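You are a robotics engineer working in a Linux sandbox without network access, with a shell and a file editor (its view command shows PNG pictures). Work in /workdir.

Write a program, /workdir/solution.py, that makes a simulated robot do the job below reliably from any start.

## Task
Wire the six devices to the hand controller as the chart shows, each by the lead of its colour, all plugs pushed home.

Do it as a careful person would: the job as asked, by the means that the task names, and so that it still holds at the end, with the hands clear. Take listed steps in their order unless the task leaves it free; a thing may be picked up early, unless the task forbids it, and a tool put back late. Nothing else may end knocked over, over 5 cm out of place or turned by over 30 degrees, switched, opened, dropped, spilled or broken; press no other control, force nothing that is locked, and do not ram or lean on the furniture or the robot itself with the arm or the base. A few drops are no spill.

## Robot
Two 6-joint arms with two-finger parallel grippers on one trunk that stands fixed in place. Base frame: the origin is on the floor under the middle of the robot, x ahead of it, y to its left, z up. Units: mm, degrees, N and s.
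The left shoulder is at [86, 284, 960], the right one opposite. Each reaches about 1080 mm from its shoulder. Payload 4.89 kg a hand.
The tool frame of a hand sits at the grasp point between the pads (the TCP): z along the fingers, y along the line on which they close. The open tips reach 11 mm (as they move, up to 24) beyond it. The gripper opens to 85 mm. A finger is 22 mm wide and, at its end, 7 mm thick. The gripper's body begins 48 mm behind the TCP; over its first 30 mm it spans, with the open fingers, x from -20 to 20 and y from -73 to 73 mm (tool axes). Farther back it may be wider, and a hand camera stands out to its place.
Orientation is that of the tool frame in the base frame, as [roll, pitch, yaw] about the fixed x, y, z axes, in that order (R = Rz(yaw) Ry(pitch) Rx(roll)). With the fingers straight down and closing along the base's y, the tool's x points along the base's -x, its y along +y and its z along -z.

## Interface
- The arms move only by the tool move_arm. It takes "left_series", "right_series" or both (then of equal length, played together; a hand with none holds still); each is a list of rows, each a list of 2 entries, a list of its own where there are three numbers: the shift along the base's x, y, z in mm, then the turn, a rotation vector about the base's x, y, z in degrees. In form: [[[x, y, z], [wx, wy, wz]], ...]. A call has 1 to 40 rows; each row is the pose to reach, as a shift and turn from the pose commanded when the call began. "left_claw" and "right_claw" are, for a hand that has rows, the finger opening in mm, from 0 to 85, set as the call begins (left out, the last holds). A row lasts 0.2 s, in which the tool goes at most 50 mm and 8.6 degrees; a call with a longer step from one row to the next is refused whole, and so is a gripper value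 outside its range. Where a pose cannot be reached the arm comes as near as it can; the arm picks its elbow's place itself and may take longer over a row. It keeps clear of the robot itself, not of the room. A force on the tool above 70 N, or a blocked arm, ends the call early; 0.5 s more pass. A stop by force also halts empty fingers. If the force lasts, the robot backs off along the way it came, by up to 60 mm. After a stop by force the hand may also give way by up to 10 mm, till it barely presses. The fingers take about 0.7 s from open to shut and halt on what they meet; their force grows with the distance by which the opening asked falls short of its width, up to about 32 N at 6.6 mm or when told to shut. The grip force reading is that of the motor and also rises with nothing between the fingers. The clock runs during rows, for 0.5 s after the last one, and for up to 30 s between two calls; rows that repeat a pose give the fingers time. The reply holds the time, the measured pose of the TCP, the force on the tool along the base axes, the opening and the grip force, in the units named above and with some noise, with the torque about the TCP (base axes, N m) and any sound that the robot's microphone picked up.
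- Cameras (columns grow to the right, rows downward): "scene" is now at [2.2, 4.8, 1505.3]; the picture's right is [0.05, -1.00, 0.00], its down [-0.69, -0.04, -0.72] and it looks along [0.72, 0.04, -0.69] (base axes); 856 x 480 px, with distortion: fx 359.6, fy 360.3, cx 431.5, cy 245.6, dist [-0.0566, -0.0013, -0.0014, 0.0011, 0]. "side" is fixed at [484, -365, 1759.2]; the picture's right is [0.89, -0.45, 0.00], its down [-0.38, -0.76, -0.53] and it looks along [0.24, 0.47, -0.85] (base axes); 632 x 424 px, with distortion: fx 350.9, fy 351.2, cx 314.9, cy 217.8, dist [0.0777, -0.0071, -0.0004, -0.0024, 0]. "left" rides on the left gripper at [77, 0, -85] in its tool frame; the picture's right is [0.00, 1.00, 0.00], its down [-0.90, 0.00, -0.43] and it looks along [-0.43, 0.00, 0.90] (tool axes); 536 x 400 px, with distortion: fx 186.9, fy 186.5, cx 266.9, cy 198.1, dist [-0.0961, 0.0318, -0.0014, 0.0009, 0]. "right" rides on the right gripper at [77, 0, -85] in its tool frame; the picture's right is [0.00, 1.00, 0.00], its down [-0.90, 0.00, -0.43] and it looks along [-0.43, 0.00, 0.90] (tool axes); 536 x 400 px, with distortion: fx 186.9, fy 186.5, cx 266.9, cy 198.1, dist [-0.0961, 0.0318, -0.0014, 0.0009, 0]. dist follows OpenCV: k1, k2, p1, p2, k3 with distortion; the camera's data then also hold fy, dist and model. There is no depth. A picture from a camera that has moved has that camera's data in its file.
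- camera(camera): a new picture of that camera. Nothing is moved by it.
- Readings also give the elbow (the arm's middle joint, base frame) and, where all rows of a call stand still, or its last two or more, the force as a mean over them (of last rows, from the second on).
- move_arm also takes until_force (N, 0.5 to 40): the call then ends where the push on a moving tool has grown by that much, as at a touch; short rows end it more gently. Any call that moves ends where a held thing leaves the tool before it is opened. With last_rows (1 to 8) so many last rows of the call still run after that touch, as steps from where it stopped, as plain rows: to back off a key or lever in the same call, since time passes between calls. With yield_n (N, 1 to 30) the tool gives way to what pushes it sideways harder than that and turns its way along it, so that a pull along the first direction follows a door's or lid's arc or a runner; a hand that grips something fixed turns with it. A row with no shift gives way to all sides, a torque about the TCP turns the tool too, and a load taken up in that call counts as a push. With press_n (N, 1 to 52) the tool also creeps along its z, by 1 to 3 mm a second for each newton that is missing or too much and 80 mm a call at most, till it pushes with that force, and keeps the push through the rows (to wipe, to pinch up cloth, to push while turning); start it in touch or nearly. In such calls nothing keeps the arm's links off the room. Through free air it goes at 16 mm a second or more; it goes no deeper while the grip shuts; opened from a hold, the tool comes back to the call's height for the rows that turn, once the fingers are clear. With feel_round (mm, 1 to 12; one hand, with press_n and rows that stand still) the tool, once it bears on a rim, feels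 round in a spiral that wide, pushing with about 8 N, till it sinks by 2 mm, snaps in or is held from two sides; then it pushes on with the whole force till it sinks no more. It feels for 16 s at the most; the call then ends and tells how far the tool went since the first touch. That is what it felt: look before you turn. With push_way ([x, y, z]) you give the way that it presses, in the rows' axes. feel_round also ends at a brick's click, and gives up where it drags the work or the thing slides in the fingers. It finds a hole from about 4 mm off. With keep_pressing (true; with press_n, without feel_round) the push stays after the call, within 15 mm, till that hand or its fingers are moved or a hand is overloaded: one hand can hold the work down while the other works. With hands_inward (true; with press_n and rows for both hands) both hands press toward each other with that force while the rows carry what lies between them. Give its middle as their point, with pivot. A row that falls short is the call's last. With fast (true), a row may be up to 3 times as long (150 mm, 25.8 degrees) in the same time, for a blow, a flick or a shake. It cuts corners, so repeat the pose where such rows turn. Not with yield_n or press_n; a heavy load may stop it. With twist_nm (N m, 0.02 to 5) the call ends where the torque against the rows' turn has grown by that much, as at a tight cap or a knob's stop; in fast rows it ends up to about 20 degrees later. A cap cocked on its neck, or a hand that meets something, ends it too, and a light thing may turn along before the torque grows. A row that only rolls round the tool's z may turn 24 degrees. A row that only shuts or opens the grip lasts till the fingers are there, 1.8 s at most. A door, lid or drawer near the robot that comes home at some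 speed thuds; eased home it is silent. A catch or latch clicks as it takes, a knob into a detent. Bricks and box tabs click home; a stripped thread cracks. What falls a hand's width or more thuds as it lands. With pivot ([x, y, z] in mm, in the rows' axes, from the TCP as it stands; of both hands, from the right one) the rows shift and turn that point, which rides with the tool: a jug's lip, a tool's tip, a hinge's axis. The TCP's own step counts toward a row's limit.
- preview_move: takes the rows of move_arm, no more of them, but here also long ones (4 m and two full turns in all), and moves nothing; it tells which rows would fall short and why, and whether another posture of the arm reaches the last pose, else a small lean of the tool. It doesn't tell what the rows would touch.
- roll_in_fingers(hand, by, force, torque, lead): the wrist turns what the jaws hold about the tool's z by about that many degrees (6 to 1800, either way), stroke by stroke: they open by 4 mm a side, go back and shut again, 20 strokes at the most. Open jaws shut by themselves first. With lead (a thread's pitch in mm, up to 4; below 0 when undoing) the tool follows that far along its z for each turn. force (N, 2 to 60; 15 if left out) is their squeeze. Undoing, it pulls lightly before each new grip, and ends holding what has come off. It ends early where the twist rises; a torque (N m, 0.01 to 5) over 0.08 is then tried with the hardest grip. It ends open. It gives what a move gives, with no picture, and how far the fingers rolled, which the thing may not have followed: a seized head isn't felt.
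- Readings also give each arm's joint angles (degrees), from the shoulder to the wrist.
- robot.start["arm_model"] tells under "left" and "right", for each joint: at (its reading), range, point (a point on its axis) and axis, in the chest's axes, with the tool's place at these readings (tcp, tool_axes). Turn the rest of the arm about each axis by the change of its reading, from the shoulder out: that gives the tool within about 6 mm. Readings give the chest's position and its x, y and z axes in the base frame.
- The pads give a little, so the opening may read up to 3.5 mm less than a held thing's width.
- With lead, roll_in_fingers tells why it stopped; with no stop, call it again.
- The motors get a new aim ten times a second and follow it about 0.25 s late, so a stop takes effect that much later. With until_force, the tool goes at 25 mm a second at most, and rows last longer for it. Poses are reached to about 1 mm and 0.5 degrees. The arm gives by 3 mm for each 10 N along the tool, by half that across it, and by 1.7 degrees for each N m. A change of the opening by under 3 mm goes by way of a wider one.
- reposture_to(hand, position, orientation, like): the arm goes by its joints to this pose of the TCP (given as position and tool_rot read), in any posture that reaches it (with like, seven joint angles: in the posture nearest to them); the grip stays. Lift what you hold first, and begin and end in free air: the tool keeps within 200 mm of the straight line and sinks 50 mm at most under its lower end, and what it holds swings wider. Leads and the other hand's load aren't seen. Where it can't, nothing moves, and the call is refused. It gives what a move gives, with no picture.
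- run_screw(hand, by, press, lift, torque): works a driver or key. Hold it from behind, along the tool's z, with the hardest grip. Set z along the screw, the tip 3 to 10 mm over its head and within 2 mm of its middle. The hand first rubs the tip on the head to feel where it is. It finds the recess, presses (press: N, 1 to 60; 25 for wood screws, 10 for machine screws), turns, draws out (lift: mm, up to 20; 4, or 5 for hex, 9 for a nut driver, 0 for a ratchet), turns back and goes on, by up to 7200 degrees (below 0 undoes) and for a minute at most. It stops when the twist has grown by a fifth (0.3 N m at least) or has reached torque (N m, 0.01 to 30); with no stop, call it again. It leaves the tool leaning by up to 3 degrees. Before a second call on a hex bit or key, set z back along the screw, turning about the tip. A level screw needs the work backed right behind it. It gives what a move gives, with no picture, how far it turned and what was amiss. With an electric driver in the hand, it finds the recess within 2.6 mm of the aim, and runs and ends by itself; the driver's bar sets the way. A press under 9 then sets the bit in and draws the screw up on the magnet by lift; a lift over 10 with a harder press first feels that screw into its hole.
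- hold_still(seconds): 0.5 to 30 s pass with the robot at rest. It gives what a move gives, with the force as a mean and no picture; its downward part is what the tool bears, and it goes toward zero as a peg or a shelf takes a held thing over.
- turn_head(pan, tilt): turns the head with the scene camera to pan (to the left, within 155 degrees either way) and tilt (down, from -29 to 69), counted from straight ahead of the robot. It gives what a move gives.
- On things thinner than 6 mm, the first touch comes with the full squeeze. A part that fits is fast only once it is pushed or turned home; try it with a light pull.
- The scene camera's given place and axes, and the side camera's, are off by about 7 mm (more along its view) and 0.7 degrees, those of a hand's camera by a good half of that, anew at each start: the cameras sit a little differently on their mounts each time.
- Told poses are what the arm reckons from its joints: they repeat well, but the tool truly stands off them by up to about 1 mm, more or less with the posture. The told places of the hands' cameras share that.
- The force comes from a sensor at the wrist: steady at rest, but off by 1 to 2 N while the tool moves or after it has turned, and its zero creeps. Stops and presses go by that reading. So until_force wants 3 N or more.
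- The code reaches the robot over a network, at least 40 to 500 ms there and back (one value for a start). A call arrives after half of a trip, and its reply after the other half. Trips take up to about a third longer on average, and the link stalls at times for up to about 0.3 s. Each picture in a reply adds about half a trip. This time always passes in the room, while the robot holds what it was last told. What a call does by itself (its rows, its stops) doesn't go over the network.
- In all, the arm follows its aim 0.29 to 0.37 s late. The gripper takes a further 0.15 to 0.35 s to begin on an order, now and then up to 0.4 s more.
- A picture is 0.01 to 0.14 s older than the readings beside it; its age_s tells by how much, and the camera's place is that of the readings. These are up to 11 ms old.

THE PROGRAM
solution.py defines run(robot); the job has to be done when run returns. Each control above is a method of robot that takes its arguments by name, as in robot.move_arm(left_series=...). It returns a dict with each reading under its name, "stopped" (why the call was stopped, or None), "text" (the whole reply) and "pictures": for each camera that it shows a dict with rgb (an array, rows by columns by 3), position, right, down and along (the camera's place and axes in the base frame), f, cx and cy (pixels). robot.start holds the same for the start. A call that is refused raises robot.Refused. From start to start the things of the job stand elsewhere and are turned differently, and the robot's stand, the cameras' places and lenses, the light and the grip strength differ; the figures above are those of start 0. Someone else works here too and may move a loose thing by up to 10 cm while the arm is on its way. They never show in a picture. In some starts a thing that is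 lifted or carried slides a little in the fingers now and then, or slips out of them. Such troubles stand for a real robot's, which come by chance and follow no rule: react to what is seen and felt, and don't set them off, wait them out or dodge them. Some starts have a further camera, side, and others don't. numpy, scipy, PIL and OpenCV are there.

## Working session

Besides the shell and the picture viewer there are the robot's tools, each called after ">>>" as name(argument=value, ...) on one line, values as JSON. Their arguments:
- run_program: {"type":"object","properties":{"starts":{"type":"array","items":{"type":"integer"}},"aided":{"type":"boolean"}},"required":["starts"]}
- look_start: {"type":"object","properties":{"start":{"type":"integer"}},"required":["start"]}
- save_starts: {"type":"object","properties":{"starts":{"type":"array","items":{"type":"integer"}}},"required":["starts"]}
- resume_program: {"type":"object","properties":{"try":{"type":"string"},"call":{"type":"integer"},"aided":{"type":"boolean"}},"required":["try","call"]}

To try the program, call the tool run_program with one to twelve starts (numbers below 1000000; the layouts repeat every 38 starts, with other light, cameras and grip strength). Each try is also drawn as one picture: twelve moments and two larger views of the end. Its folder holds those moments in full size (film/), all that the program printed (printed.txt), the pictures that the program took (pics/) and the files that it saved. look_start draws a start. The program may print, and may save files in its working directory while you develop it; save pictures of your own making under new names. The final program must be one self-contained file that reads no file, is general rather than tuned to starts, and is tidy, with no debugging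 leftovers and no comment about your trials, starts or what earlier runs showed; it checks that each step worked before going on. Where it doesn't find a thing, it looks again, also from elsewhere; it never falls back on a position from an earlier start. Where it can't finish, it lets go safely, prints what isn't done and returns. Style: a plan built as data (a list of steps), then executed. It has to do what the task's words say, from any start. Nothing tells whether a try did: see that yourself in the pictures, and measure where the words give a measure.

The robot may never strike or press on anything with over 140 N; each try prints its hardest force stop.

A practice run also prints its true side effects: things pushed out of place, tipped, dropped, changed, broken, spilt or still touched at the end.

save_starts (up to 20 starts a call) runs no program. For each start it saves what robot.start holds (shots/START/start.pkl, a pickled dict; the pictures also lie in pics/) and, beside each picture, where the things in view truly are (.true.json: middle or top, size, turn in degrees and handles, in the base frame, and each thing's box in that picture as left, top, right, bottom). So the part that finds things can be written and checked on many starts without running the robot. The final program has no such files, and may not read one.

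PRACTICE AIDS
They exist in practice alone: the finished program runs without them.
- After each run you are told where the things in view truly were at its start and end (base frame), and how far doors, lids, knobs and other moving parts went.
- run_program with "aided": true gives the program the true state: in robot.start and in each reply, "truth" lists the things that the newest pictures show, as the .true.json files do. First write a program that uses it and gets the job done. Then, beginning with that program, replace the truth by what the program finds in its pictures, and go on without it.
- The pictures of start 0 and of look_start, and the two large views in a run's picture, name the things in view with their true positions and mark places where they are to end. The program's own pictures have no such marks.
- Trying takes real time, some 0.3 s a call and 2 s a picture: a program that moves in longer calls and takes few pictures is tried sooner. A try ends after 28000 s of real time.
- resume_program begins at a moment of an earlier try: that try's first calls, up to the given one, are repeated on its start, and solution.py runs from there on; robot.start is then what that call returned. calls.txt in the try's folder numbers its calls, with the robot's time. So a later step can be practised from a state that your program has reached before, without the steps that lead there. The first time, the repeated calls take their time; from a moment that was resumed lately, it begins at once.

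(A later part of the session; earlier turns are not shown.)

View /workdir/tmp/a.png

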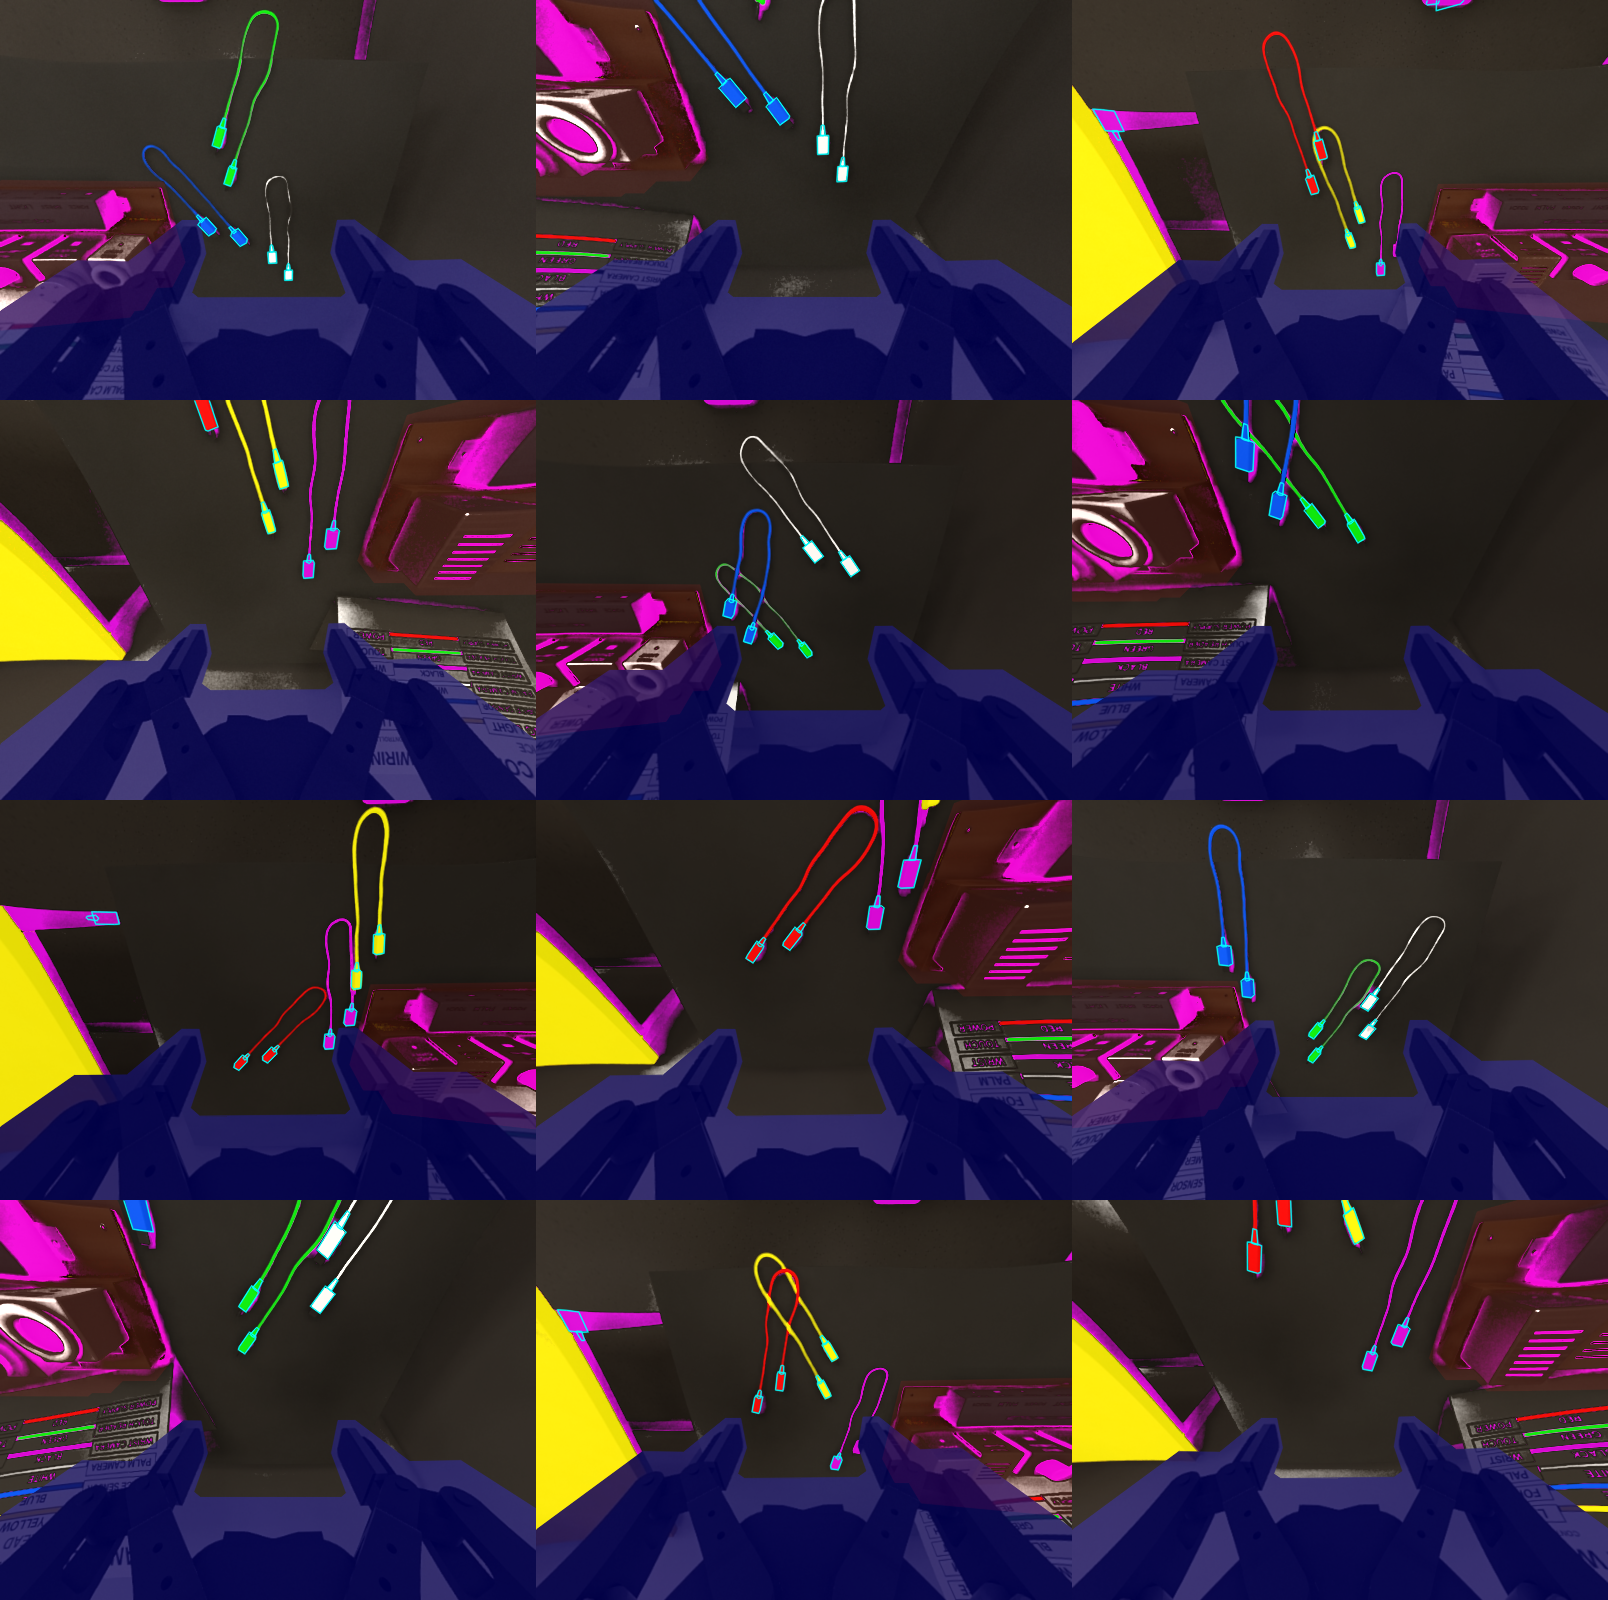

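```bash
cd /workdir; ls; ls src tmp runs; cat src/a_model.py src/b_view.py
```

```text
pics
runs
shots
solution.py
src
start0
tmp
runs:
003_start0
004_start0
005_start0
006_start0
006_start14
006_start16
006_start19
006_start2
006_start28
006_start34
006_start8

src:
a_model.py
b_view.py
c_sight.py
d_arm.py
z_exp.py

tmp:
a.png
b.png
ba.py
ba0.pkl
dat.py
explore_head.py
geo.py
m0.png
m12.png
m18.png
m24.png
m30.png
m36.png
m6.png
mont.py
pl.py
rect.py
rigs.pkl
rigstat.py
"""Wire six devices to the hand controller, each by the lead of its colour.

Lengths are in mm, angles in degrees, forces in N. All planning is done in the rig's frame:
origin on the table under the middle of the controller's front, x into the sockets, y to the
left, z up.
"""
import itertools
from dataclasses import dataclass, replace

import cv2
import numpy as np
from scipy.optimize import least_squares, minimize
from scipy.spatial.transform import Rotation

# ---------------------------------------------------------------- the job and its parts

# The wiring chart: lead colour -> (controller port, device).
CHART = {
    "yellow": ("LIGHT", "RING LIGHT"),
    "blue": ("FORCE", "FORCE SENSOR"),
    "white": ("PALM", "PALM CAMERA"),
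    "black": ("WRIST", "WRIST CAMERA"),
    "green": ("TOUCH", "TOUCH READER"),
    "red": ("POWER", "POWER SUPPLY"),
}

# Middles of the labelled sockets' mouths.
SOCKETS = {name: np.array(place, float) for name, place in {
    "FORCE": (0, 115, 32), "WRIST": (0, 69, 32), "LIGHT": (0, 23, 32),
    "POWER": (0, -23, 32), "PALM": (0, -69, 32), "TOUCH": (0, -115, 32),
    "RING LIGHT": (64, 190, 85), "FORCE SENSOR": (64, 114, 85), "PALM CAMERA": (64, 38, 85),
    "WRIST CAMERA": (64, -38, 85), "TOUCH READER": (64, -114, 85), "POWER SUPPLY": (64, -190, 85),
}.items()}
COLOUR_OF = {socket: colour for colour, pair in CHART.items() for socket in pair}


@dataclass(frozen=True)
class Shape:
    """A plug's body (width, height), its metal tip's length and the hole that it goes into."""
    width: float
    height: float
    tip: float
    hole: tuple


SHAPES = {
    "yellow": Shape(12, 12, 14, (4.3, 4.3)), "green": Shape(12, 12, 14, (4.3, 4.3)),
    "white": Shape(17, 11, 9, (13, 5.5)), "black": Shape(17, 11, 9, (13, 5.5)),
    "blue": Shape(16, 14, 13, (13, 9)), "red": Shape(13, 13, 11, (6.3, 6.3)),
}
BODY, RELIEF = 30.0, 10.0       # lengths of a plug's body and of the sleeve behind it
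CABLE = 350.0                   # usable length of cable between two plugs
TABLE_HEIGHT = 740.0            # nominal; refined from the sockets' heights

# The rig as boxes (x range, y range, z range).
BOARD = ((-4, 182), (-231, 231), (0, 12))
CONTROLLER = ((0, 57), (-143, 143), (12, 56))
STEP = ((58, 182), (-231, 231), (0, 61))
DEVICES = ((64, 150), (-224, 224), (61, 130))
DEVICE_TOPS = ((72, 140), (-60, 218), (130, 148))
RIG = (BOARD, CONTROLLER, STEP, DEVICES, DEVICE_TOPS)

X, Y, Z = np.eye(3)
SIDE = {"left": 1, "right": -1}


class Setback(Exception):
    """A step did not go as planned; the message says how."""


def turn(yaw=0.0, pitch=0.0):
    """Rotation that lifts the x axis by pitch and then swings it by yaw."""
    a, b = np.radians([yaw, pitch])
    ca, sa, cb, sb = np.cos(a), np.sin(a), np.cos(b), np.sin(b)
    return np.array([[ca * cb, -sa, -ca * sb], [sa * cb, ca, -sa * sb], [sb, 0, cb]])


def wrap(angle):
    return (angle + 180.0) % 360.0 - 180.0


def corners(box):
    return np.array(list(itertools.product(*box)), float)


def box_distance(points, box):
    low, high = np.array(box, float).T
    return np.linalg.norm(np.maximum(np.maximum(low - points, points - high), 0), axis=-1)


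def rig_distance(points):
    return np.min([box_distance(points, box) for box in RIG], axis=0)


@dataclass(frozen=True)
class Frame:
    """Where the rig's frame stands in the robot's base frame."""
    origin: np.ndarray
    yaw: float

    @property
    def axes(self):
        return turn(self.yaw)

    def to_base(self, points):
        return np.asarray(points, float) @ self.axes.T + self.origin

    def from_base(self, points):
        return (np.asarray(points, float) - self.origin) @ self.axes

    def shifted(self, x, y, yaw, z=0.0):
        return Frame(self.origin + (x, y, z), self.yaw + yaw)


# ---------------------------------------------------------------- pictures

class View:
    """A picture with its camera placed in the rig's frame.

    mount is the camera's error on its mount: a shift and a rotation vector in its own axes.
    """

    def __init__(self, picture, frame, mount=(0,) * 6):
        self.picture = picture
        self.rgb = np.asarray(picture["rgb"])
        axes = np.array([picture["right"], picture["down"], picture["along"]], float).T
        self.eye = frame.from_base(np.asarray(picture["position"]) + axes @ mount[:3])
        self.axes = frame.axes.T @ axes @ Rotation.from_rotvec(mount[3:], degrees=True).as_matrix()
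        self.focal = np.array([picture["f"], picture.get("fy", picture["f"])], float)
        self.centre = np.array([picture["cx"], picture["cy"]], float)
        self.dist = np.array(picture.get("dist", (0,) * 5), float)

    def project(self, points):
        local = (np.asarray(points, float) - self.eye) @ self.axes
        depth = np.maximum(local[..., 2], 1e-3)
        x, y = np.clip(local[..., 0] / depth, -2.2, 2.2), np.clip(local[..., 1] / depth, -2.2, 2.2)
        k1, k2, p1, p2, k3 = self.dist
        r = x * x + y * y
        gain = 1 + r * (k1 + r * (k2 + r * k3))
        bent = np.stack([x * gain + 2 * p1 * x * y + p2 * (r + 2 * x * x),
                         y * gain + p1 * (r + 2 * y * y) + 2 * p2 * x * y], axis=-1)
        return bent * self.focal + self.centre

    def sample(self, image, points):
        """The image's values at a grid of points in space; zero outside the picture."""
        pixels = self.project(points).astype(np.float32)
        return cv2.remap(image, pixels[..., 0], pixels[..., 1], cv2.INTER_LINEAR)

    def outline(self, points):
        """Mask (0 to 1) of the convex body with these corners."""
        mask = np.zeros(self.rgb.shape[:2], np.uint8)
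        hull = cv2.convexHull(np.round(self.project(points) * 16).astype(np.int32))
        cv2.fillConvexPoly(mask, hull, 255, cv2.LINE_AA, 4)
        return mask.astype(np.float32) / 255


def grid(xs, ys, zs):
    """Points of a plane: one of the three coordinates is a single number."""
    return np.squeeze(np.stack(np.meshgrid(xs, ys, zs, indexing="ij"), axis=-1)).astype(float)


def ramp(values, low, high):
    return np.clip((values - low) / (high - low), 0, 1).astype(np.float32)


def search(cost, start, steps, rounds=300):
    """Downhill search for the least cost from start, with first steps of these sizes."""
    start = np.asarray(start, float)
    options = dict(initial_simplex=np.vstack([start, start + np.diag(steps)]),
                   xatol=0.03, fatol=1e-3, maxfev=rounds)
    return minimize(cost, start, method="Nelder-Mead", options=options)


# ---------------------------------------------------------------- finding the rig

def blueness(view, table):
    """How surely each pixel is the controller's blue, given points that show bare table."""
    rgb = view.rgb.astype(np.float32) + 3
    seen = view.sample(rgb, table).reshape(-1, 3)
    relative = np.log(rgb / np.median(seen[seen.min(axis=1) > 0], axis=0))
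    return ramp(relative[..., 2] - relative[..., 0], 0.15, 0.40)


def fit_controller(picture, frame, blue, free=1.0):
    """Shift the frame until the controller's outline covers the blue; also the share covered."""
    def cost(shift):
        return -(View(picture, frame.shifted(*shift)).outline(corners(CONTROLLER)) * (blue - 0.4) * free).sum()

    frame = frame.shifted(*search(cost, (0, 0, 0), (12, 12, 2)).x)
    mask = View(picture, frame).outline(corners(CONTROLLER)) * free
    return frame, (mask * blue).sum() / max(mask.sum(), 1)


def spot_rig(picture):
    """The rig's rough frame from a wide picture of the table, or None."""
    table = Frame(np.array([0, 0, TABLE_HEIGHT]), 0.0)
    view = View(picture, table)
    blue = blueness(view, grid(np.arange(650, 1000, 10), np.arange(-400, 400, 10), 0))
    plane = grid(np.arange(550, 1150, 4), np.arange(-550, 550, 4), 40)
    flat = view.sample(blue, plane)
    score = cv2.boxFilter(flat, -1, (70, 20)) - cv2.boxFilter(flat, -1, (100, 40))
    x, y, _ = plane[np.unravel_index(score.argmax(), score.shape)]
    frame, covered = fit_controller(picture, table.shifted(x - 30, y, 0), blue)
    return frame if covered > 0.6 else None


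def find_hole(view, socket, reach):
    """Where a socket's hole shows on its face within reach of its place, or None."""
    step = 0.25
    width, height = SHAPES[COLOUR_OF[socket]].hole
    half = np.array([width, height]) / 2 + 3
    ys, zs = (np.arange(-h, h + step / 2, step) for h in half)
    if width == height:
        inside = np.hypot(ys[:, None], zs) <= width / 2
    else:
        inside = (abs(ys[:, None]) <= width / 2) & (abs(zs) <= height / 2)
    pixel = np.linalg.norm(view.eye - SOCKETS[socket]) / view.focal[0]
    pattern = cv2.GaussianBlur(1 - inside.astype(np.float32), (0, 0), 0.6 * pixel / step)
    ys, zs = (np.arange(-h - reach, h + reach + step / 2, step) for h in half)
    face = view.sample(view.rgb.astype(np.float32).mean(axis=2), SOCKETS[socket] + grid(0, ys, zs))
    match = cv2.matchTemplate(face, pattern, cv2.TM_CCOEFF_NORMED)
    i, j = np.unravel_index(match.argmax(), match.shape)
    if match[i, j] < 0.85 or not (0 < i < match.shape[0] - 1 and 0 < j < match.shape[1] - 1):
        return None
    return SOCKETS[socket] + (0, ys[i] + half[0], zs[j] + half[1])


def adjust(pictures, frame, mount, reach):
    """Fit the rig's frame and a hand camera's mount to the holes that its pictures show."""
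    sightings = []
    for picture in pictures:
        view = View(picture, frame, mount)
        holes = {name: find_hole(view, name, reach) for name in SOCKETS}
        names = [name for name in holes if holes[name] is not None]
        if names:
            sightings.append((picture, np.array([SOCKETS[name] for name in names]),
                              view.project([holes[name] for name in names])))
    count = sum(len(places) for _, places, _ in sightings)
    if count < 3 * len(pictures):
        raise Setback("too few sockets are seen")

    def misfit(v):
        errors = [(View(picture, frame.shifted(*v[:4]), v[4:]).project(places) - pixels).ravel()
                  for picture, places, pixels in sightings]
        height = frame.origin[2] + v[3] - TABLE_HEIGHT
        return np.concatenate(errors + [v[4:7] / 12, v[7:] / 1.5, [height / 3]])

    fit = least_squares(misfit, np.r_[np.zeros(4), mount], loss="soft_l1", f_scale=0.4)
    return frame.shifted(*fit.x[:4]), fit.x[4:], float(np.median(abs(fit.fun))), count
```

```bash
cd /workdir; cat src/c_sight.py src/d_arm.py src/z_exp.py
```

```text
# ---------------------------------------------------------------- finding the leads

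# Colours of the leads, as multiples of the table's colour.
TINTS = {"yellow": (1.37, 1.16, 0.38), "green": (0.46, 0.92, 0.55),
         "blue": (0.43, 0.79, 1.41), "red": (1.14, 0.43, 0.40)}

CELL = 1.5
MAP_X, MAP_Y = np.arange(-330, 360, CELL), np.arange(-780, 780, CELL)
MAP = grid(MAP_X, MAP_Y, 0)


def on_map(layer, points):
    """A map layer's values under these points."""
    points = np.asarray(points, float)
    i = np.clip(np.round((points[..., 0] - MAP_X[0]) / CELL), 0, len(MAP_X) - 1).astype(int)
    j = np.clip(np.round((points[..., 1] - MAP_Y[0]) / CELL), 0, len(MAP_Y) - 1).astype(int)
    return layer[i, j]


def finger_end(opening):
    """How far the fingertips reach beyond the TCP at this opening."""
    return np.sqrt(57.0 ** 2 - (opening / 2 - 5) ** 2) - 32.8


def gripper_parts(opening, margin=0.0):
    """The gripper as convex pieces, each a set of corners in the tool's frame."""
    inner, end, m = opening / 2, finger_end(opening), margin
    parts = [corners(((-20 - m, 20 + m), (-40, 40), (-85, -48 + m))),
             corners(((-38, 38), (-38, 38), (-142, -72)))]
    for side in (1, -1):
        flip = np.array([1, side, 1])
        tip = corners(((-11 - m, 11 + m), (inner - m, inner + 7.5 + m), (end - 4, end + m)))
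        root = corners(((-14 - m, 14 + m), (inner - m, inner + 15 + m), (end - 38, end - 36)))
        joint = corners(((-20 - m, 20 + m), (inner + 1 - m, inner + 29 + m), (end - 56, end - 42)))
        knuckle = corners(((-20 - m, 20 + m), (8, 73 + m), (-75, -55)))
        parts += [np.vstack(pair) * flip for pair in ((tip, root), (root, joint), (joint, knuckle))]
    return parts


@dataclass(frozen=True)
class Plug:
    """A plug: the middle of its body and the way its tip points."""
    colour: str
    centre: np.ndarray
    yaw: float
    pitch: float = 0.0
    score: float = 0.0

    @property
    def shape(self):
        return SHAPES[self.colour]

    def along(self, distance):
        return self.centre + distance * turn(self.yaw, self.pitch)[:, 0]

    @property
    def tail(self):
        return self.along(-BODY / 2 - RELIEF)

    def parts(self):
        """Corners of the convex pieces that show the lead's colour."""
        w, h = self.shape.width / 2, self.shape.height / 2
        if self.colour == "white":      # only its lit top stands out from the table
            body = corners(((-BODY / 2, BODY / 2), (-w, w), (h - 1.5, h)))
        else:
            body = corners(((-BODY / 2, BODY / 2), (-w, w), (-h + 0.5, h - 0.5)))
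        ring = np.array([(0, 1, 0), (0, 0, 1), (0, -1, 0), (0, 0, -1)])
        sleeve = np.vstack([3.8 * ring - X * BODY / 2, 2.2 * ring - X * (BODY / 2 + RELIEF + 4)])
        return [part @ turn(self.yaw, self.pitch).T + self.centre for part in (body, sleeve)]


class Sight:
    """A hand camera's picture, sorted into the leads' colours."""

    def __init__(self, view, hand, opening):
        self.view = view
        self.free = 1 - np.max([view.outline(part @ hand.axes.T + hand.tcp)
                                for part in gripper_parts(opening, 1.5)], axis=0)
        grown = np.array([(-3, 3)] * 3)
        self.rig = np.max([view.outline(self.edges(box + grown)) for box in RIG], axis=0)
        bare = self.free * (1 - self.rig)
        rgb = cv2.GaussianBlur(view.rgb.astype(np.float32), (0, 0), 0.5) + 2
        table = grid(np.arange(-180, 300, 4), np.arange(-600, 600, 4), 0)
        shown = (view.sample(bare, table) > 0.99) & self.ahead(table)
        sample = view.sample(rgb, table)[shown] if shown.sum() > 100 else rgb[bare > 0.99]
        rgb /= np.median(sample, axis=0)
        grey = rgb.mean(axis=2)
        chroma = rgb / grey[..., None] - 1
        strength = np.linalg.norm(chroma, axis=2)
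        light = grey / self.lighting(grey, bare * (strength < 0.12))
        self.colours = {"white": ramp(light, 1.08, 1.3) * ramp(strength, 0.16, 0.1),
                        "black": ramp(light, 0.72, 0.46) * ramp(strength, 0.36, 0.22)}
        for colour, tint in TINTS.items():
            own = np.array(tint, np.float32) / np.mean(tint) - 1
            share = chroma @ own / (own @ own)
            agreement = share * np.linalg.norm(own) / (strength + 1e-6)
            least = 0.2 + self.rig * (0.35 if colour in ("yellow", "blue") else 0.1)
            self.colours[colour] = ramp(share - least, 0, 0.45) * ramp(agreement, 0.84, 0.93) * ramp(light, 0.12, 0.2)

    @staticmethod
    def edges(box):
        """A box's corners and points along its edges, which the lens bends."""
        return grid(box[0], np.linspace(*box[1], 9), box[2]).reshape(-1, 3)

    @staticmethod
    def lighting(grey, bare):
        """The brightness that the bare table would have at each pixel."""
        size = grey.shape[::-1]
        small, bare = (cv2.resize(a.astype(np.float32), None, fx=0.25, fy=0.25, interpolation=cv2.INTER_AREA)
                       for a in (grey, bare))
        bare = (bare > 0.9).astype(np.float32)
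        level = np.ones_like(small)
        for spread, tolerance in ((16, 0.5), (8, 0.25), (4, 0.12)):
            weight = bare * (abs(np.log(small / level)) < tolerance)
            level = ((cv2.GaussianBlur(small * weight, (0, 0), spread) + 0.02 * level)
                     / (cv2.GaussianBlur(weight, (0, 0), spread) + 0.02))
        return cv2.resize(level, size)

    def ahead(self, points):
        offsets = points - self.view.eye
        return offsets @ self.view.axes[:, 2] > 0.45 * np.linalg.norm(offsets, axis=-1)

    def layers(self, height=3.0):
        """Each colour as a map layer, and how sharply each cell is seen (0: not at all)."""
        points = MAP + Z * height
        pixels = self.view.project(points).astype(np.float32)

        def flat(image):
            return cv2.remap(image, pixels[..., 0], pixels[..., 1], cv2.INTER_LINEAR)

        sharpness = self.view.eye[2] / np.sum((points - self.view.eye) ** 2, axis=-1)
        seen = (flat(self.free) > 0.99) & self.ahead(points)
        layers = {colour: flat(image) * seen for colour, image in self.colours.items()}
        return layers, sharpness * seen, flat(self.rig) > 0.01

    def plugs(self, colour, around=None, radius=130.0, height=0.0):
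        """The plugs of this colour that lie flat on a level at this height, best first."""
        level = height + SHAPES[colour].height / 2
        points = MAP[::2, ::2] + Z * (level + 2)
        usable = self.ahead(points) & (np.linalg.norm(points - self.view.eye, axis=-1) < 480)
        if around is not None:
            usable &= np.linalg.norm(points[..., :2] - around[:2], axis=-1) < radius
        image = self.colours[colour] * self.free
        if colour in ("white", "black") and height == 0:
            image = image * (1 - self.rig)
        flat = self.view.sample(image, points) * usable
        blobs = cv2.GaussianBlur(flat, (0, 0), 1.5) * (cv2.blur(flat, (17, 17)) < 0.5)
        peaks = np.argwhere((blobs > 0.5) & (blobs >= cv2.dilate(blobs, np.ones((7, 7)))))
        found = []
        for i, j in sorted(peaks, key=lambda peak: -blobs[tuple(peak)])[:10]:
            centre = np.r_[points[i, j, :2], level]
            if any(np.linalg.norm(centre - plug.along(-4)) < 17 for plug in found):
                continue
            patch = Patch(self, colour, centre)
            guesses = sorted((Plug(colour, centre, yaw) for yaw in range(-180, 180, 15)), key=patch.cost)
            fits = [fit_plug([patch], replace(guesses[0], yaw=guesses[0].yaw + flip)) for flip in (0, 180)]
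            best = max(fits, key=lambda plug: plug.score)
            if best.score > 0.55 and all(np.linalg.norm(best.centre - plug.centre) > 11 for plug in found):
                found.append(best)
        return sorted(found, key=lambda plug: -plug.score)


class Patch:
    """The part of a sight round one place, against which a plug's pose is judged."""

    def __init__(self, sight, colour, centre):
        self.view = sight.view
        pixels = self.view.project(centre + corners(((-36, 36), (-36, 36), (-8, 8))))
        size = np.array(sight.free.shape[::-1])
        (left, top), (right, bottom) = (np.clip(edge, 0, size).astype(int)
                                        for edge in (pixels.min(axis=0) - 2, pixels.max(axis=0) + 3))
        window = np.s_[top:bottom, left:right]
        self.colour, self.free = sight.colours[colour][window].ravel(), sight.free[window].ravel()
        self.pixels = np.mgrid[window][::-1].reshape(2, -1).T.astype(np.float32)
        self.scale = self.view.focal[0] / np.linalg.norm(centre - self.view.eye)

    def outside(self, plug):
        """For each of the plug's pieces, how many pixels outside its outline each pixel lies."""
        distances = []
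        for part in plug.parts():
            hull = cv2.convexHull(self.view.project(part).astype(np.float32))[:, 0]
            edges = np.roll(hull, -1, axis=0) - hull
            normals = edges[:, ::-1] * np.float32([1, -1]) / (np.linalg.norm(edges, axis=1, keepdims=True) + 1e-6)
            distances.append((normals @ self.pixels.T - np.sum(normals * hull, axis=1)[:, None]).max(axis=0))
        return distances

    def cost(self, plug):
        cover = ramp(np.minimum(*self.outside(plug)), 0.8, -0.8)
        return float(cover @ (self.free * (0.5 - self.colour))) / self.scale ** 2

    def score(self, plug):
        """Near 1 where the body and sleeve show the colour and their surroundings don't."""
        body, sleeve = self.outside(plug)
        gap = np.minimum(body, sleeve) / self.scale

        def mean(region, default):
            weight = region * self.free
            return float(weight @ self.colour / weight.sum()) if weight.sum() > 0.6 * max(region.sum(), 3) else default

        return (0.75 * mean(body < 0, 0) + 0.25 * mean((sleeve < 0) & (body > 0), 0.3)
                - mean((gap > 2) & (gap < 6), 0.1))


def fit_plug(patches, guess):
    """Refine a plug's place and heading; from several viewpoints also its height and pitch."""
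    def plug_at(v):
        v = np.r_[v, 0, 0][:5]
        return replace(guess, centre=guess.centre + (v[0], v[1], v[3]), yaw=guess.yaw + v[2], pitch=guess.pitch + v[4])

    def cost(v):
        return sum(patch.cost(plug_at(v)) for patch in patches) + np.sum((v[3:] / (2, 4)[:len(v) - 3]) ** 2) / 4

    steps = (3, 3, 10, 3, 6)[:3 if len(patches) == 1 else 5]
    plug = plug_at(search(cost, np.zeros(len(steps)), steps, 40 * len(steps)).x)
    return replace(plug, yaw=wrap(plug.yaw), score=min(patch.score(plug) for patch in patches))


# ---------------------------------------------------------------- the arms

FINGER_REACH = 23.5             # from the TCP to the tips of nearly shut fingers
FINGERS_DOWN = np.diag([-1.0, 1.0, -1.0])


@dataclass(frozen=True)
class Pose:
    """A hand's pose: the point between its fingertips, its heading and its forward lean."""
    tip: np.ndarray
    yaw: float = 0.0
    lean: float = 0.0

    @property
    def axes(self):
        return turn(self.yaw, self.lean) @ FINGERS_DOWN

    @property
    def tcp(self):
        return self.tip - FINGER_REACH * self.axes[:, 2]

    def moved(self, shift):
        return replace(self, tip=self.tip + shift)

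    def toward(self, other, share):
        return Pose(self.tip + share * (other.tip - self.tip), self.yaw + share * (other.yaw - self.yaw),
                    self.lean + share * (other.lean - self.lean))


def pose(x, y, z, yaw=0.0, lean=0.0):
    return Pose(np.array([x, y, z], float), yaw, lean)


class Arm:
    """One arm, moved through poses in the rig's frame."""

    def __init__(self, robot, name, frame):
        self.robot, self.name, self.frame = robot, name, frame
        self.side = SIDE[name]
        self.reply = robot.start
        self.mount = np.zeros(6)
        self.shoulder = np.add(robot.start["arm_model"][name]["point"][0], robot.start["chest position"])
        self.commanded = self.measured()

    def measured(self):
        """The TCP's place and the tool's axes in the base frame."""
        rot = Rotation.from_euler("xyz", self.reply[self.name + "_tool_rot"], degrees=True)
        return np.array(self.reply[self.name + "_position"], float), rot.as_matrix()

    def as_pose(self, place, axes):
        axes = self.frame.axes.T @ axes
        yaw = np.degrees(np.arctan2(-axes[0, 1], axes[1, 1]))
        lean = np.degrees(np.arctan2(-axes[2, 0], -axes[2, 2]))
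        return Pose(self.frame.from_base(place) + FINGER_REACH * axes[:, 2], yaw, lean)

    @property
    def aim(self):
        return self.as_pose(*self.commanded)

    @property
    def pose(self):
        return self.as_pose(*self.measured())

    @property
    def force(self):
        return self.frame.axes.T @ self.reply[self.name + "_contact_force"]

    @property
    def opening(self):
        return self.reply[self.name + "_gripper_width"]

    def spare_reach(self, target):
        """How much farther the arm could stretch at this pose (negative: out of reach)."""
        axes = self.frame.axes @ target.axes
        wrist = self.frame.to_base(target.tcp) - 242 * axes[:, 2] - self.shoulder
        swing = np.arctan2(wrist[1], wrist[0]) + self.side * np.arcsin(min(134 / np.hypot(*wrist[:2]), 1))
        ahead, across = turn(np.degrees(swing)).T[:2]
        link = np.cross(axes[:, 2], across)
        end = wrist - 100 * link / np.linalg.norm(link)
        return 817 - np.hypot(end @ ahead, end[2])

    def go(self, *targets, claw=None, step=40.0, settle=1, **options):
        """Move through the targets in straight lines; returns why it was stopped, if it was."""
        path, last = [], self.aim
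        for target in targets:
            swing = abs(target.yaw - last.yaw) + abs(target.lean - last.lean)
            count = int(max(np.linalg.norm(target.tip - last.tip) / step, swing / 7.0)) + 1
            path += [last.toward(target, k / count) for k in range(1, count + 1)]
            last = target
        path += [last] * settle
        if claw is not None:
            options[self.name + "_claw"] = float(claw)
        for first in range(0, len(path), 24):
            place, axes = self.commanded
            aims = [(self.frame.to_base(p.tcp), self.frame.axes @ p.axes) for p in path[first:first + 24]]
            rows = [[(p - place).tolist(), Rotation.from_matrix(r @ axes.T).as_rotvec(degrees=True).tolist()]
                    for p, r in aims]
            self.reply = self.robot.move_arm(**{self.name + "_series": rows}, **options)
            if self.reply["stopped"]:
                self.commanded = self.measured()
                return self.reply["stopped"]
            self.commanded = aims[-1]
        return None

    def picture(self):
        return self.robot.camera(camera=self.name)["pictures"][self.name]

    def look(self):
        return View(self.picture(), self.frame, self.mount)

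def run(robot):
    base = Frame(np.zeros(3), 0.0)
    arms = {h: Arm(robot, h, base) for h in SIDE}
    for a in arms.values():
        a.go(pose(520, 380*a.side, 1110))
    frame = spot_rig(robot.camera(camera="scene")["pictures"]["scene"])
    print("coarse", frame)
    for a in arms.values():
        a.frame = frame; home = a.aim; s = a.side
        a.go(pose(-30, 40*s, 170, 0, 35), settle=2)
        pic = a.picture(); v = View(pic, frame)
        free = np.zeros(v.rgb.shape[:2], np.float32); free[:222] = 1
        f, cov = fit_controller(pic, frame, blueness(v, grid(np.arange(-150,-20,5), np.arange(-200,200,5), 0)), free)
        print("ctrl", f, cov)
        a.frame = f
        pics = []
        for p in [(-10, 0, 125, 0, 35), (-25, -40*s, 80, 0, 25), (-25, 70*s, 80, 0, 25), (-30, 70*s, 95, -40*s, 35), (-30, 10*s, 95, 35*s, 35), (-40, 30*s, 70, 0, 45), (-30, 30*s, 130, 0, 15)]:
            t = pose(*p); r = a.go(t, settle=2); pics.append(a.picture())
            print(p, round(a.spare_reach(t)), r, (a.pose.tip-t.tip).round(1))
        for reach in (8, 3, 2):
            f, a.mount, err, n = adjust(pics, f, a.mount, reach)
            print("adjust", a.name, f.origin.round(2), round(f.yaw,2), a.mount.round(2), round(err,3), n)
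        a.frame = frame = f
        print("CAL", a.name, [*f.origin, f.yaw, *a.mount])
        for p in [(-60, 230*s, 200, 0, 0), (-50, 420*s, 200, 0, 0), (130, 400*s, 200, 0, 15)]:
            t = pose(*p); r = a.go(t, settle=2); a.picture()
            print(p, round(a.spare_reach(t)), r, (a.pose.tip-t.tip).round(1))
        a.go(home)
```

```bash
cd /workdir; cat tmp/dat.py tmp/geo.py tmp/mont.py
```

```text
import sys,glob,re,json,pickle
sys.path.insert(0,'/workdir'); sys.path.insert(0,'/workdir/tmp')
import numpy as np, cv2
from geo import load
import solution as S
def cal(run):
    out={}
    import os
    txt=open(run+'/printed.txt').read()
    for f in glob.glob(run+'/**/log.txt',recursive=True): txt+=open(f).read()
    for l in txt.split('\n'):
        if 'CAL ' in l:
            l=l[l.index('CAL '):]
            v=eval(l.split(' ',2)[2]); out[l.split()[1]]=(S.Frame(np.array(v[:3]),v[3]),np.array(v[4:]))
    return out
def views(run,hand=None):
    c=cal(run); out=[]
    for f in sorted(glob.glob(run+'/pics/*.png')):
        h=f[:-4].split('_')[-1]
        if h in c and '/000' not in f and hand in (None,h):
            v=S.View(load(f[:-4]),*c[h]); v.name=f.split('/')[-1][:-4]; out.append(v)
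    return out
def view(run,name):
    c=cal(run); f=glob.glob(f'{run}/pics/{name}*.png')[0]; h=f[:-4].split('_')[-1]
    return S.View(load(f[:-4]),*c[h])
def sheet(ims,cols,out='tmp/a.png'):
    n=len(ims); ims=list(ims)+[ims[0]*0]*cols
    cv2.imwrite(out,np.vstack([np.hstack(ims[i:i+cols]) for i in range(0,n,cols)])[...,::-1].astype(np.uint8))
def truth(s,frame):
    T={}
    for cc in ['scene','left','right','side']:
        for t in json.load(open(f'/workdir/shots/{s%38}/pics/000_{cc}.true.json'))['things']:
            if 'plug' in t['name']: T[(t['name'],tuple(t['centre']))]=t
    out=[]
    for k,t in sorted(T.items()):
        c=k[0].split()[0]; yaw=t['yaw']+90-frame.yaw
        out.append((c,frame.from_base(k[1])+S.turn(yaw)[:,0]*(10-S.SHAPES[c].tip)/2,yaw))
    return out
def hand_of(v,frame):
    p=v.picture; r,d,a=(np.array(p[k]) for k in ('right','down','along'))
    s,c=np.sin(np.radians(25.5)),np.cos(np.radians(25.5))
    A=np.array([-c*d-s*a,r,-s*d+c*a]).T; tcp=np.array(p['position'])-A@[77,0,-85]
    arm=S.Arm.__new__(S.Arm); arm.frame=frame
    return arm.as_pose(tcp,A)
def sight(run,name,opening=85):
    v=view(run,name); h=glob.glob(f'{run}/pics/{name}*.png')[0][:-4].split('_')[-1]
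    return S.Sight(v,hand_of(v,cal(run)[h][0]),opening)
PAL={'white':(255,255,255),'black':(255,0,255),'yellow':(255,255,0),'green':(0,255,0),'blue':(0,80,255),'red':(255,0,0)}
def paint(s):
    im=s.view.rgb*.3
    for c,m in s.colours.items(): im=im+(m*s.free)[...,None]*np.array(PAL[c])*.8
    im[...,2]+=(1-s.free)*70; im[...,0]+=s.rig*25
    return np.clip(im,0,255).astype(np.uint8)
def draw(im,v,plug,col=(0,255,255),k=1,off=(0,0)):
    for part in plug.parts():
        cv2.polylines(im,[cv2.convexHull((((v.project(part)-off+.5)*k-.5)*16).astype(np.int32))],True,col,1,cv2.LINE_AA,4)
import numpy as np, cv2, json, pickle
def proj(cam,P):
    P=np.asarray(P,float).reshape(-1,3)-np.array(cam['position'])
    x=P@np.array(cam['right']);y=P@np.array(cam['down']);z=P@np.array(cam['along'])
    x=x/z;y=y/z;k1,k2,p1,p2,k3=cam['dist'];r=x*x+y*y
    d=1+k1*r+k2*r*r+k3*r**3
    return np.stack([cam['f']*(x*d+2*p1*x*y+p2*(r+2*x*x))+cam['cx'],cam['fy']*(y*d+p1*(r+2*y*y)+2*p2*x*y)+cam['cy']],1)
def rays(cam,uv):
    K=np.array([[cam['f'],0,cam['cx']],[0,cam['fy'],cam['cy']],[0,0,1]])
    n=cv2.undistortPointsIter(np.asarray(uv,float).reshape(-1,1,2),K,np.array(cam['dist'],float),None,None,(3,50,1e-9)).reshape(-1,2)
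    return n[:,:1]*np.array(cam['right'])+n[:,1:]*np.array(cam['down'])+np.array(cam['along'])
def onz(cam,uv,z):
    d=rays(cam,uv);p=np.array(cam['position'])
    return p+d*((z-p[2])/d[:,2:3])
def ortho(cam,x0,x1,y0,y1,z,s):
    xs=np.arange(x1,x0,-s);ys=np.arange(y1,y0,-s)
    X,Y=np.meshgrid(xs,ys,indexing='ij')
    uv=proj(cam,np.stack([X,Y,X*0+z],-1)).reshape(*X.shape,2).astype(np.float32)
    return cv2.remap(cam['rgb'],uv[...,0],uv[...,1],cv2.INTER_CUBIC)
def load(p):
    c=json.load(open(p+'.json'));c['rgb']=cv2.imread(p+'.png')[...,::-1].copy();return c
import cv2,glob,numpy as np,sys
def mont(f,out='tmp/a.png',cols=3,scale=1,crop=None):
    ims=[]
    for x in f:
        im=cv2.imread(x)
        if crop: im=im[crop[1]:crop[3],crop[0]:crop[2]]
        else: im=cv2.resize(im,(536,400)) if im.shape[:2]!=(400,536) else im
        im=cv2.resize(im,None,fx=scale,fy=scale,interpolation=cv2.INTER_CUBIC if scale>1 else cv2.INTER_AREA)
        cv2.putText(im,x.split('/')[-1][:-4],(5,15),0,.5,(0,255,255),1); ims.append(im)
    n=len(ims); ims+=[ims[0]*0]*cols
    cv2.imwrite(out,np.vstack([np.hstack(ims[i:i+cols]) for i in range(0,n,cols)]))
if __name__=='__main__':
    f=sorted(glob.glob(sys.argv[1]+'/pics/*.png')); f=[x for x in f if '/000' not in x]
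    a,b=int(sys.argv[2]),int(sys.argv[3])
    mont(f[a:b],cols=int(sys.argv[4]) if len(sys.argv)>4 else 3,scale=float(sys.argv[5]) if len(sys.argv)>5 else 1)
```

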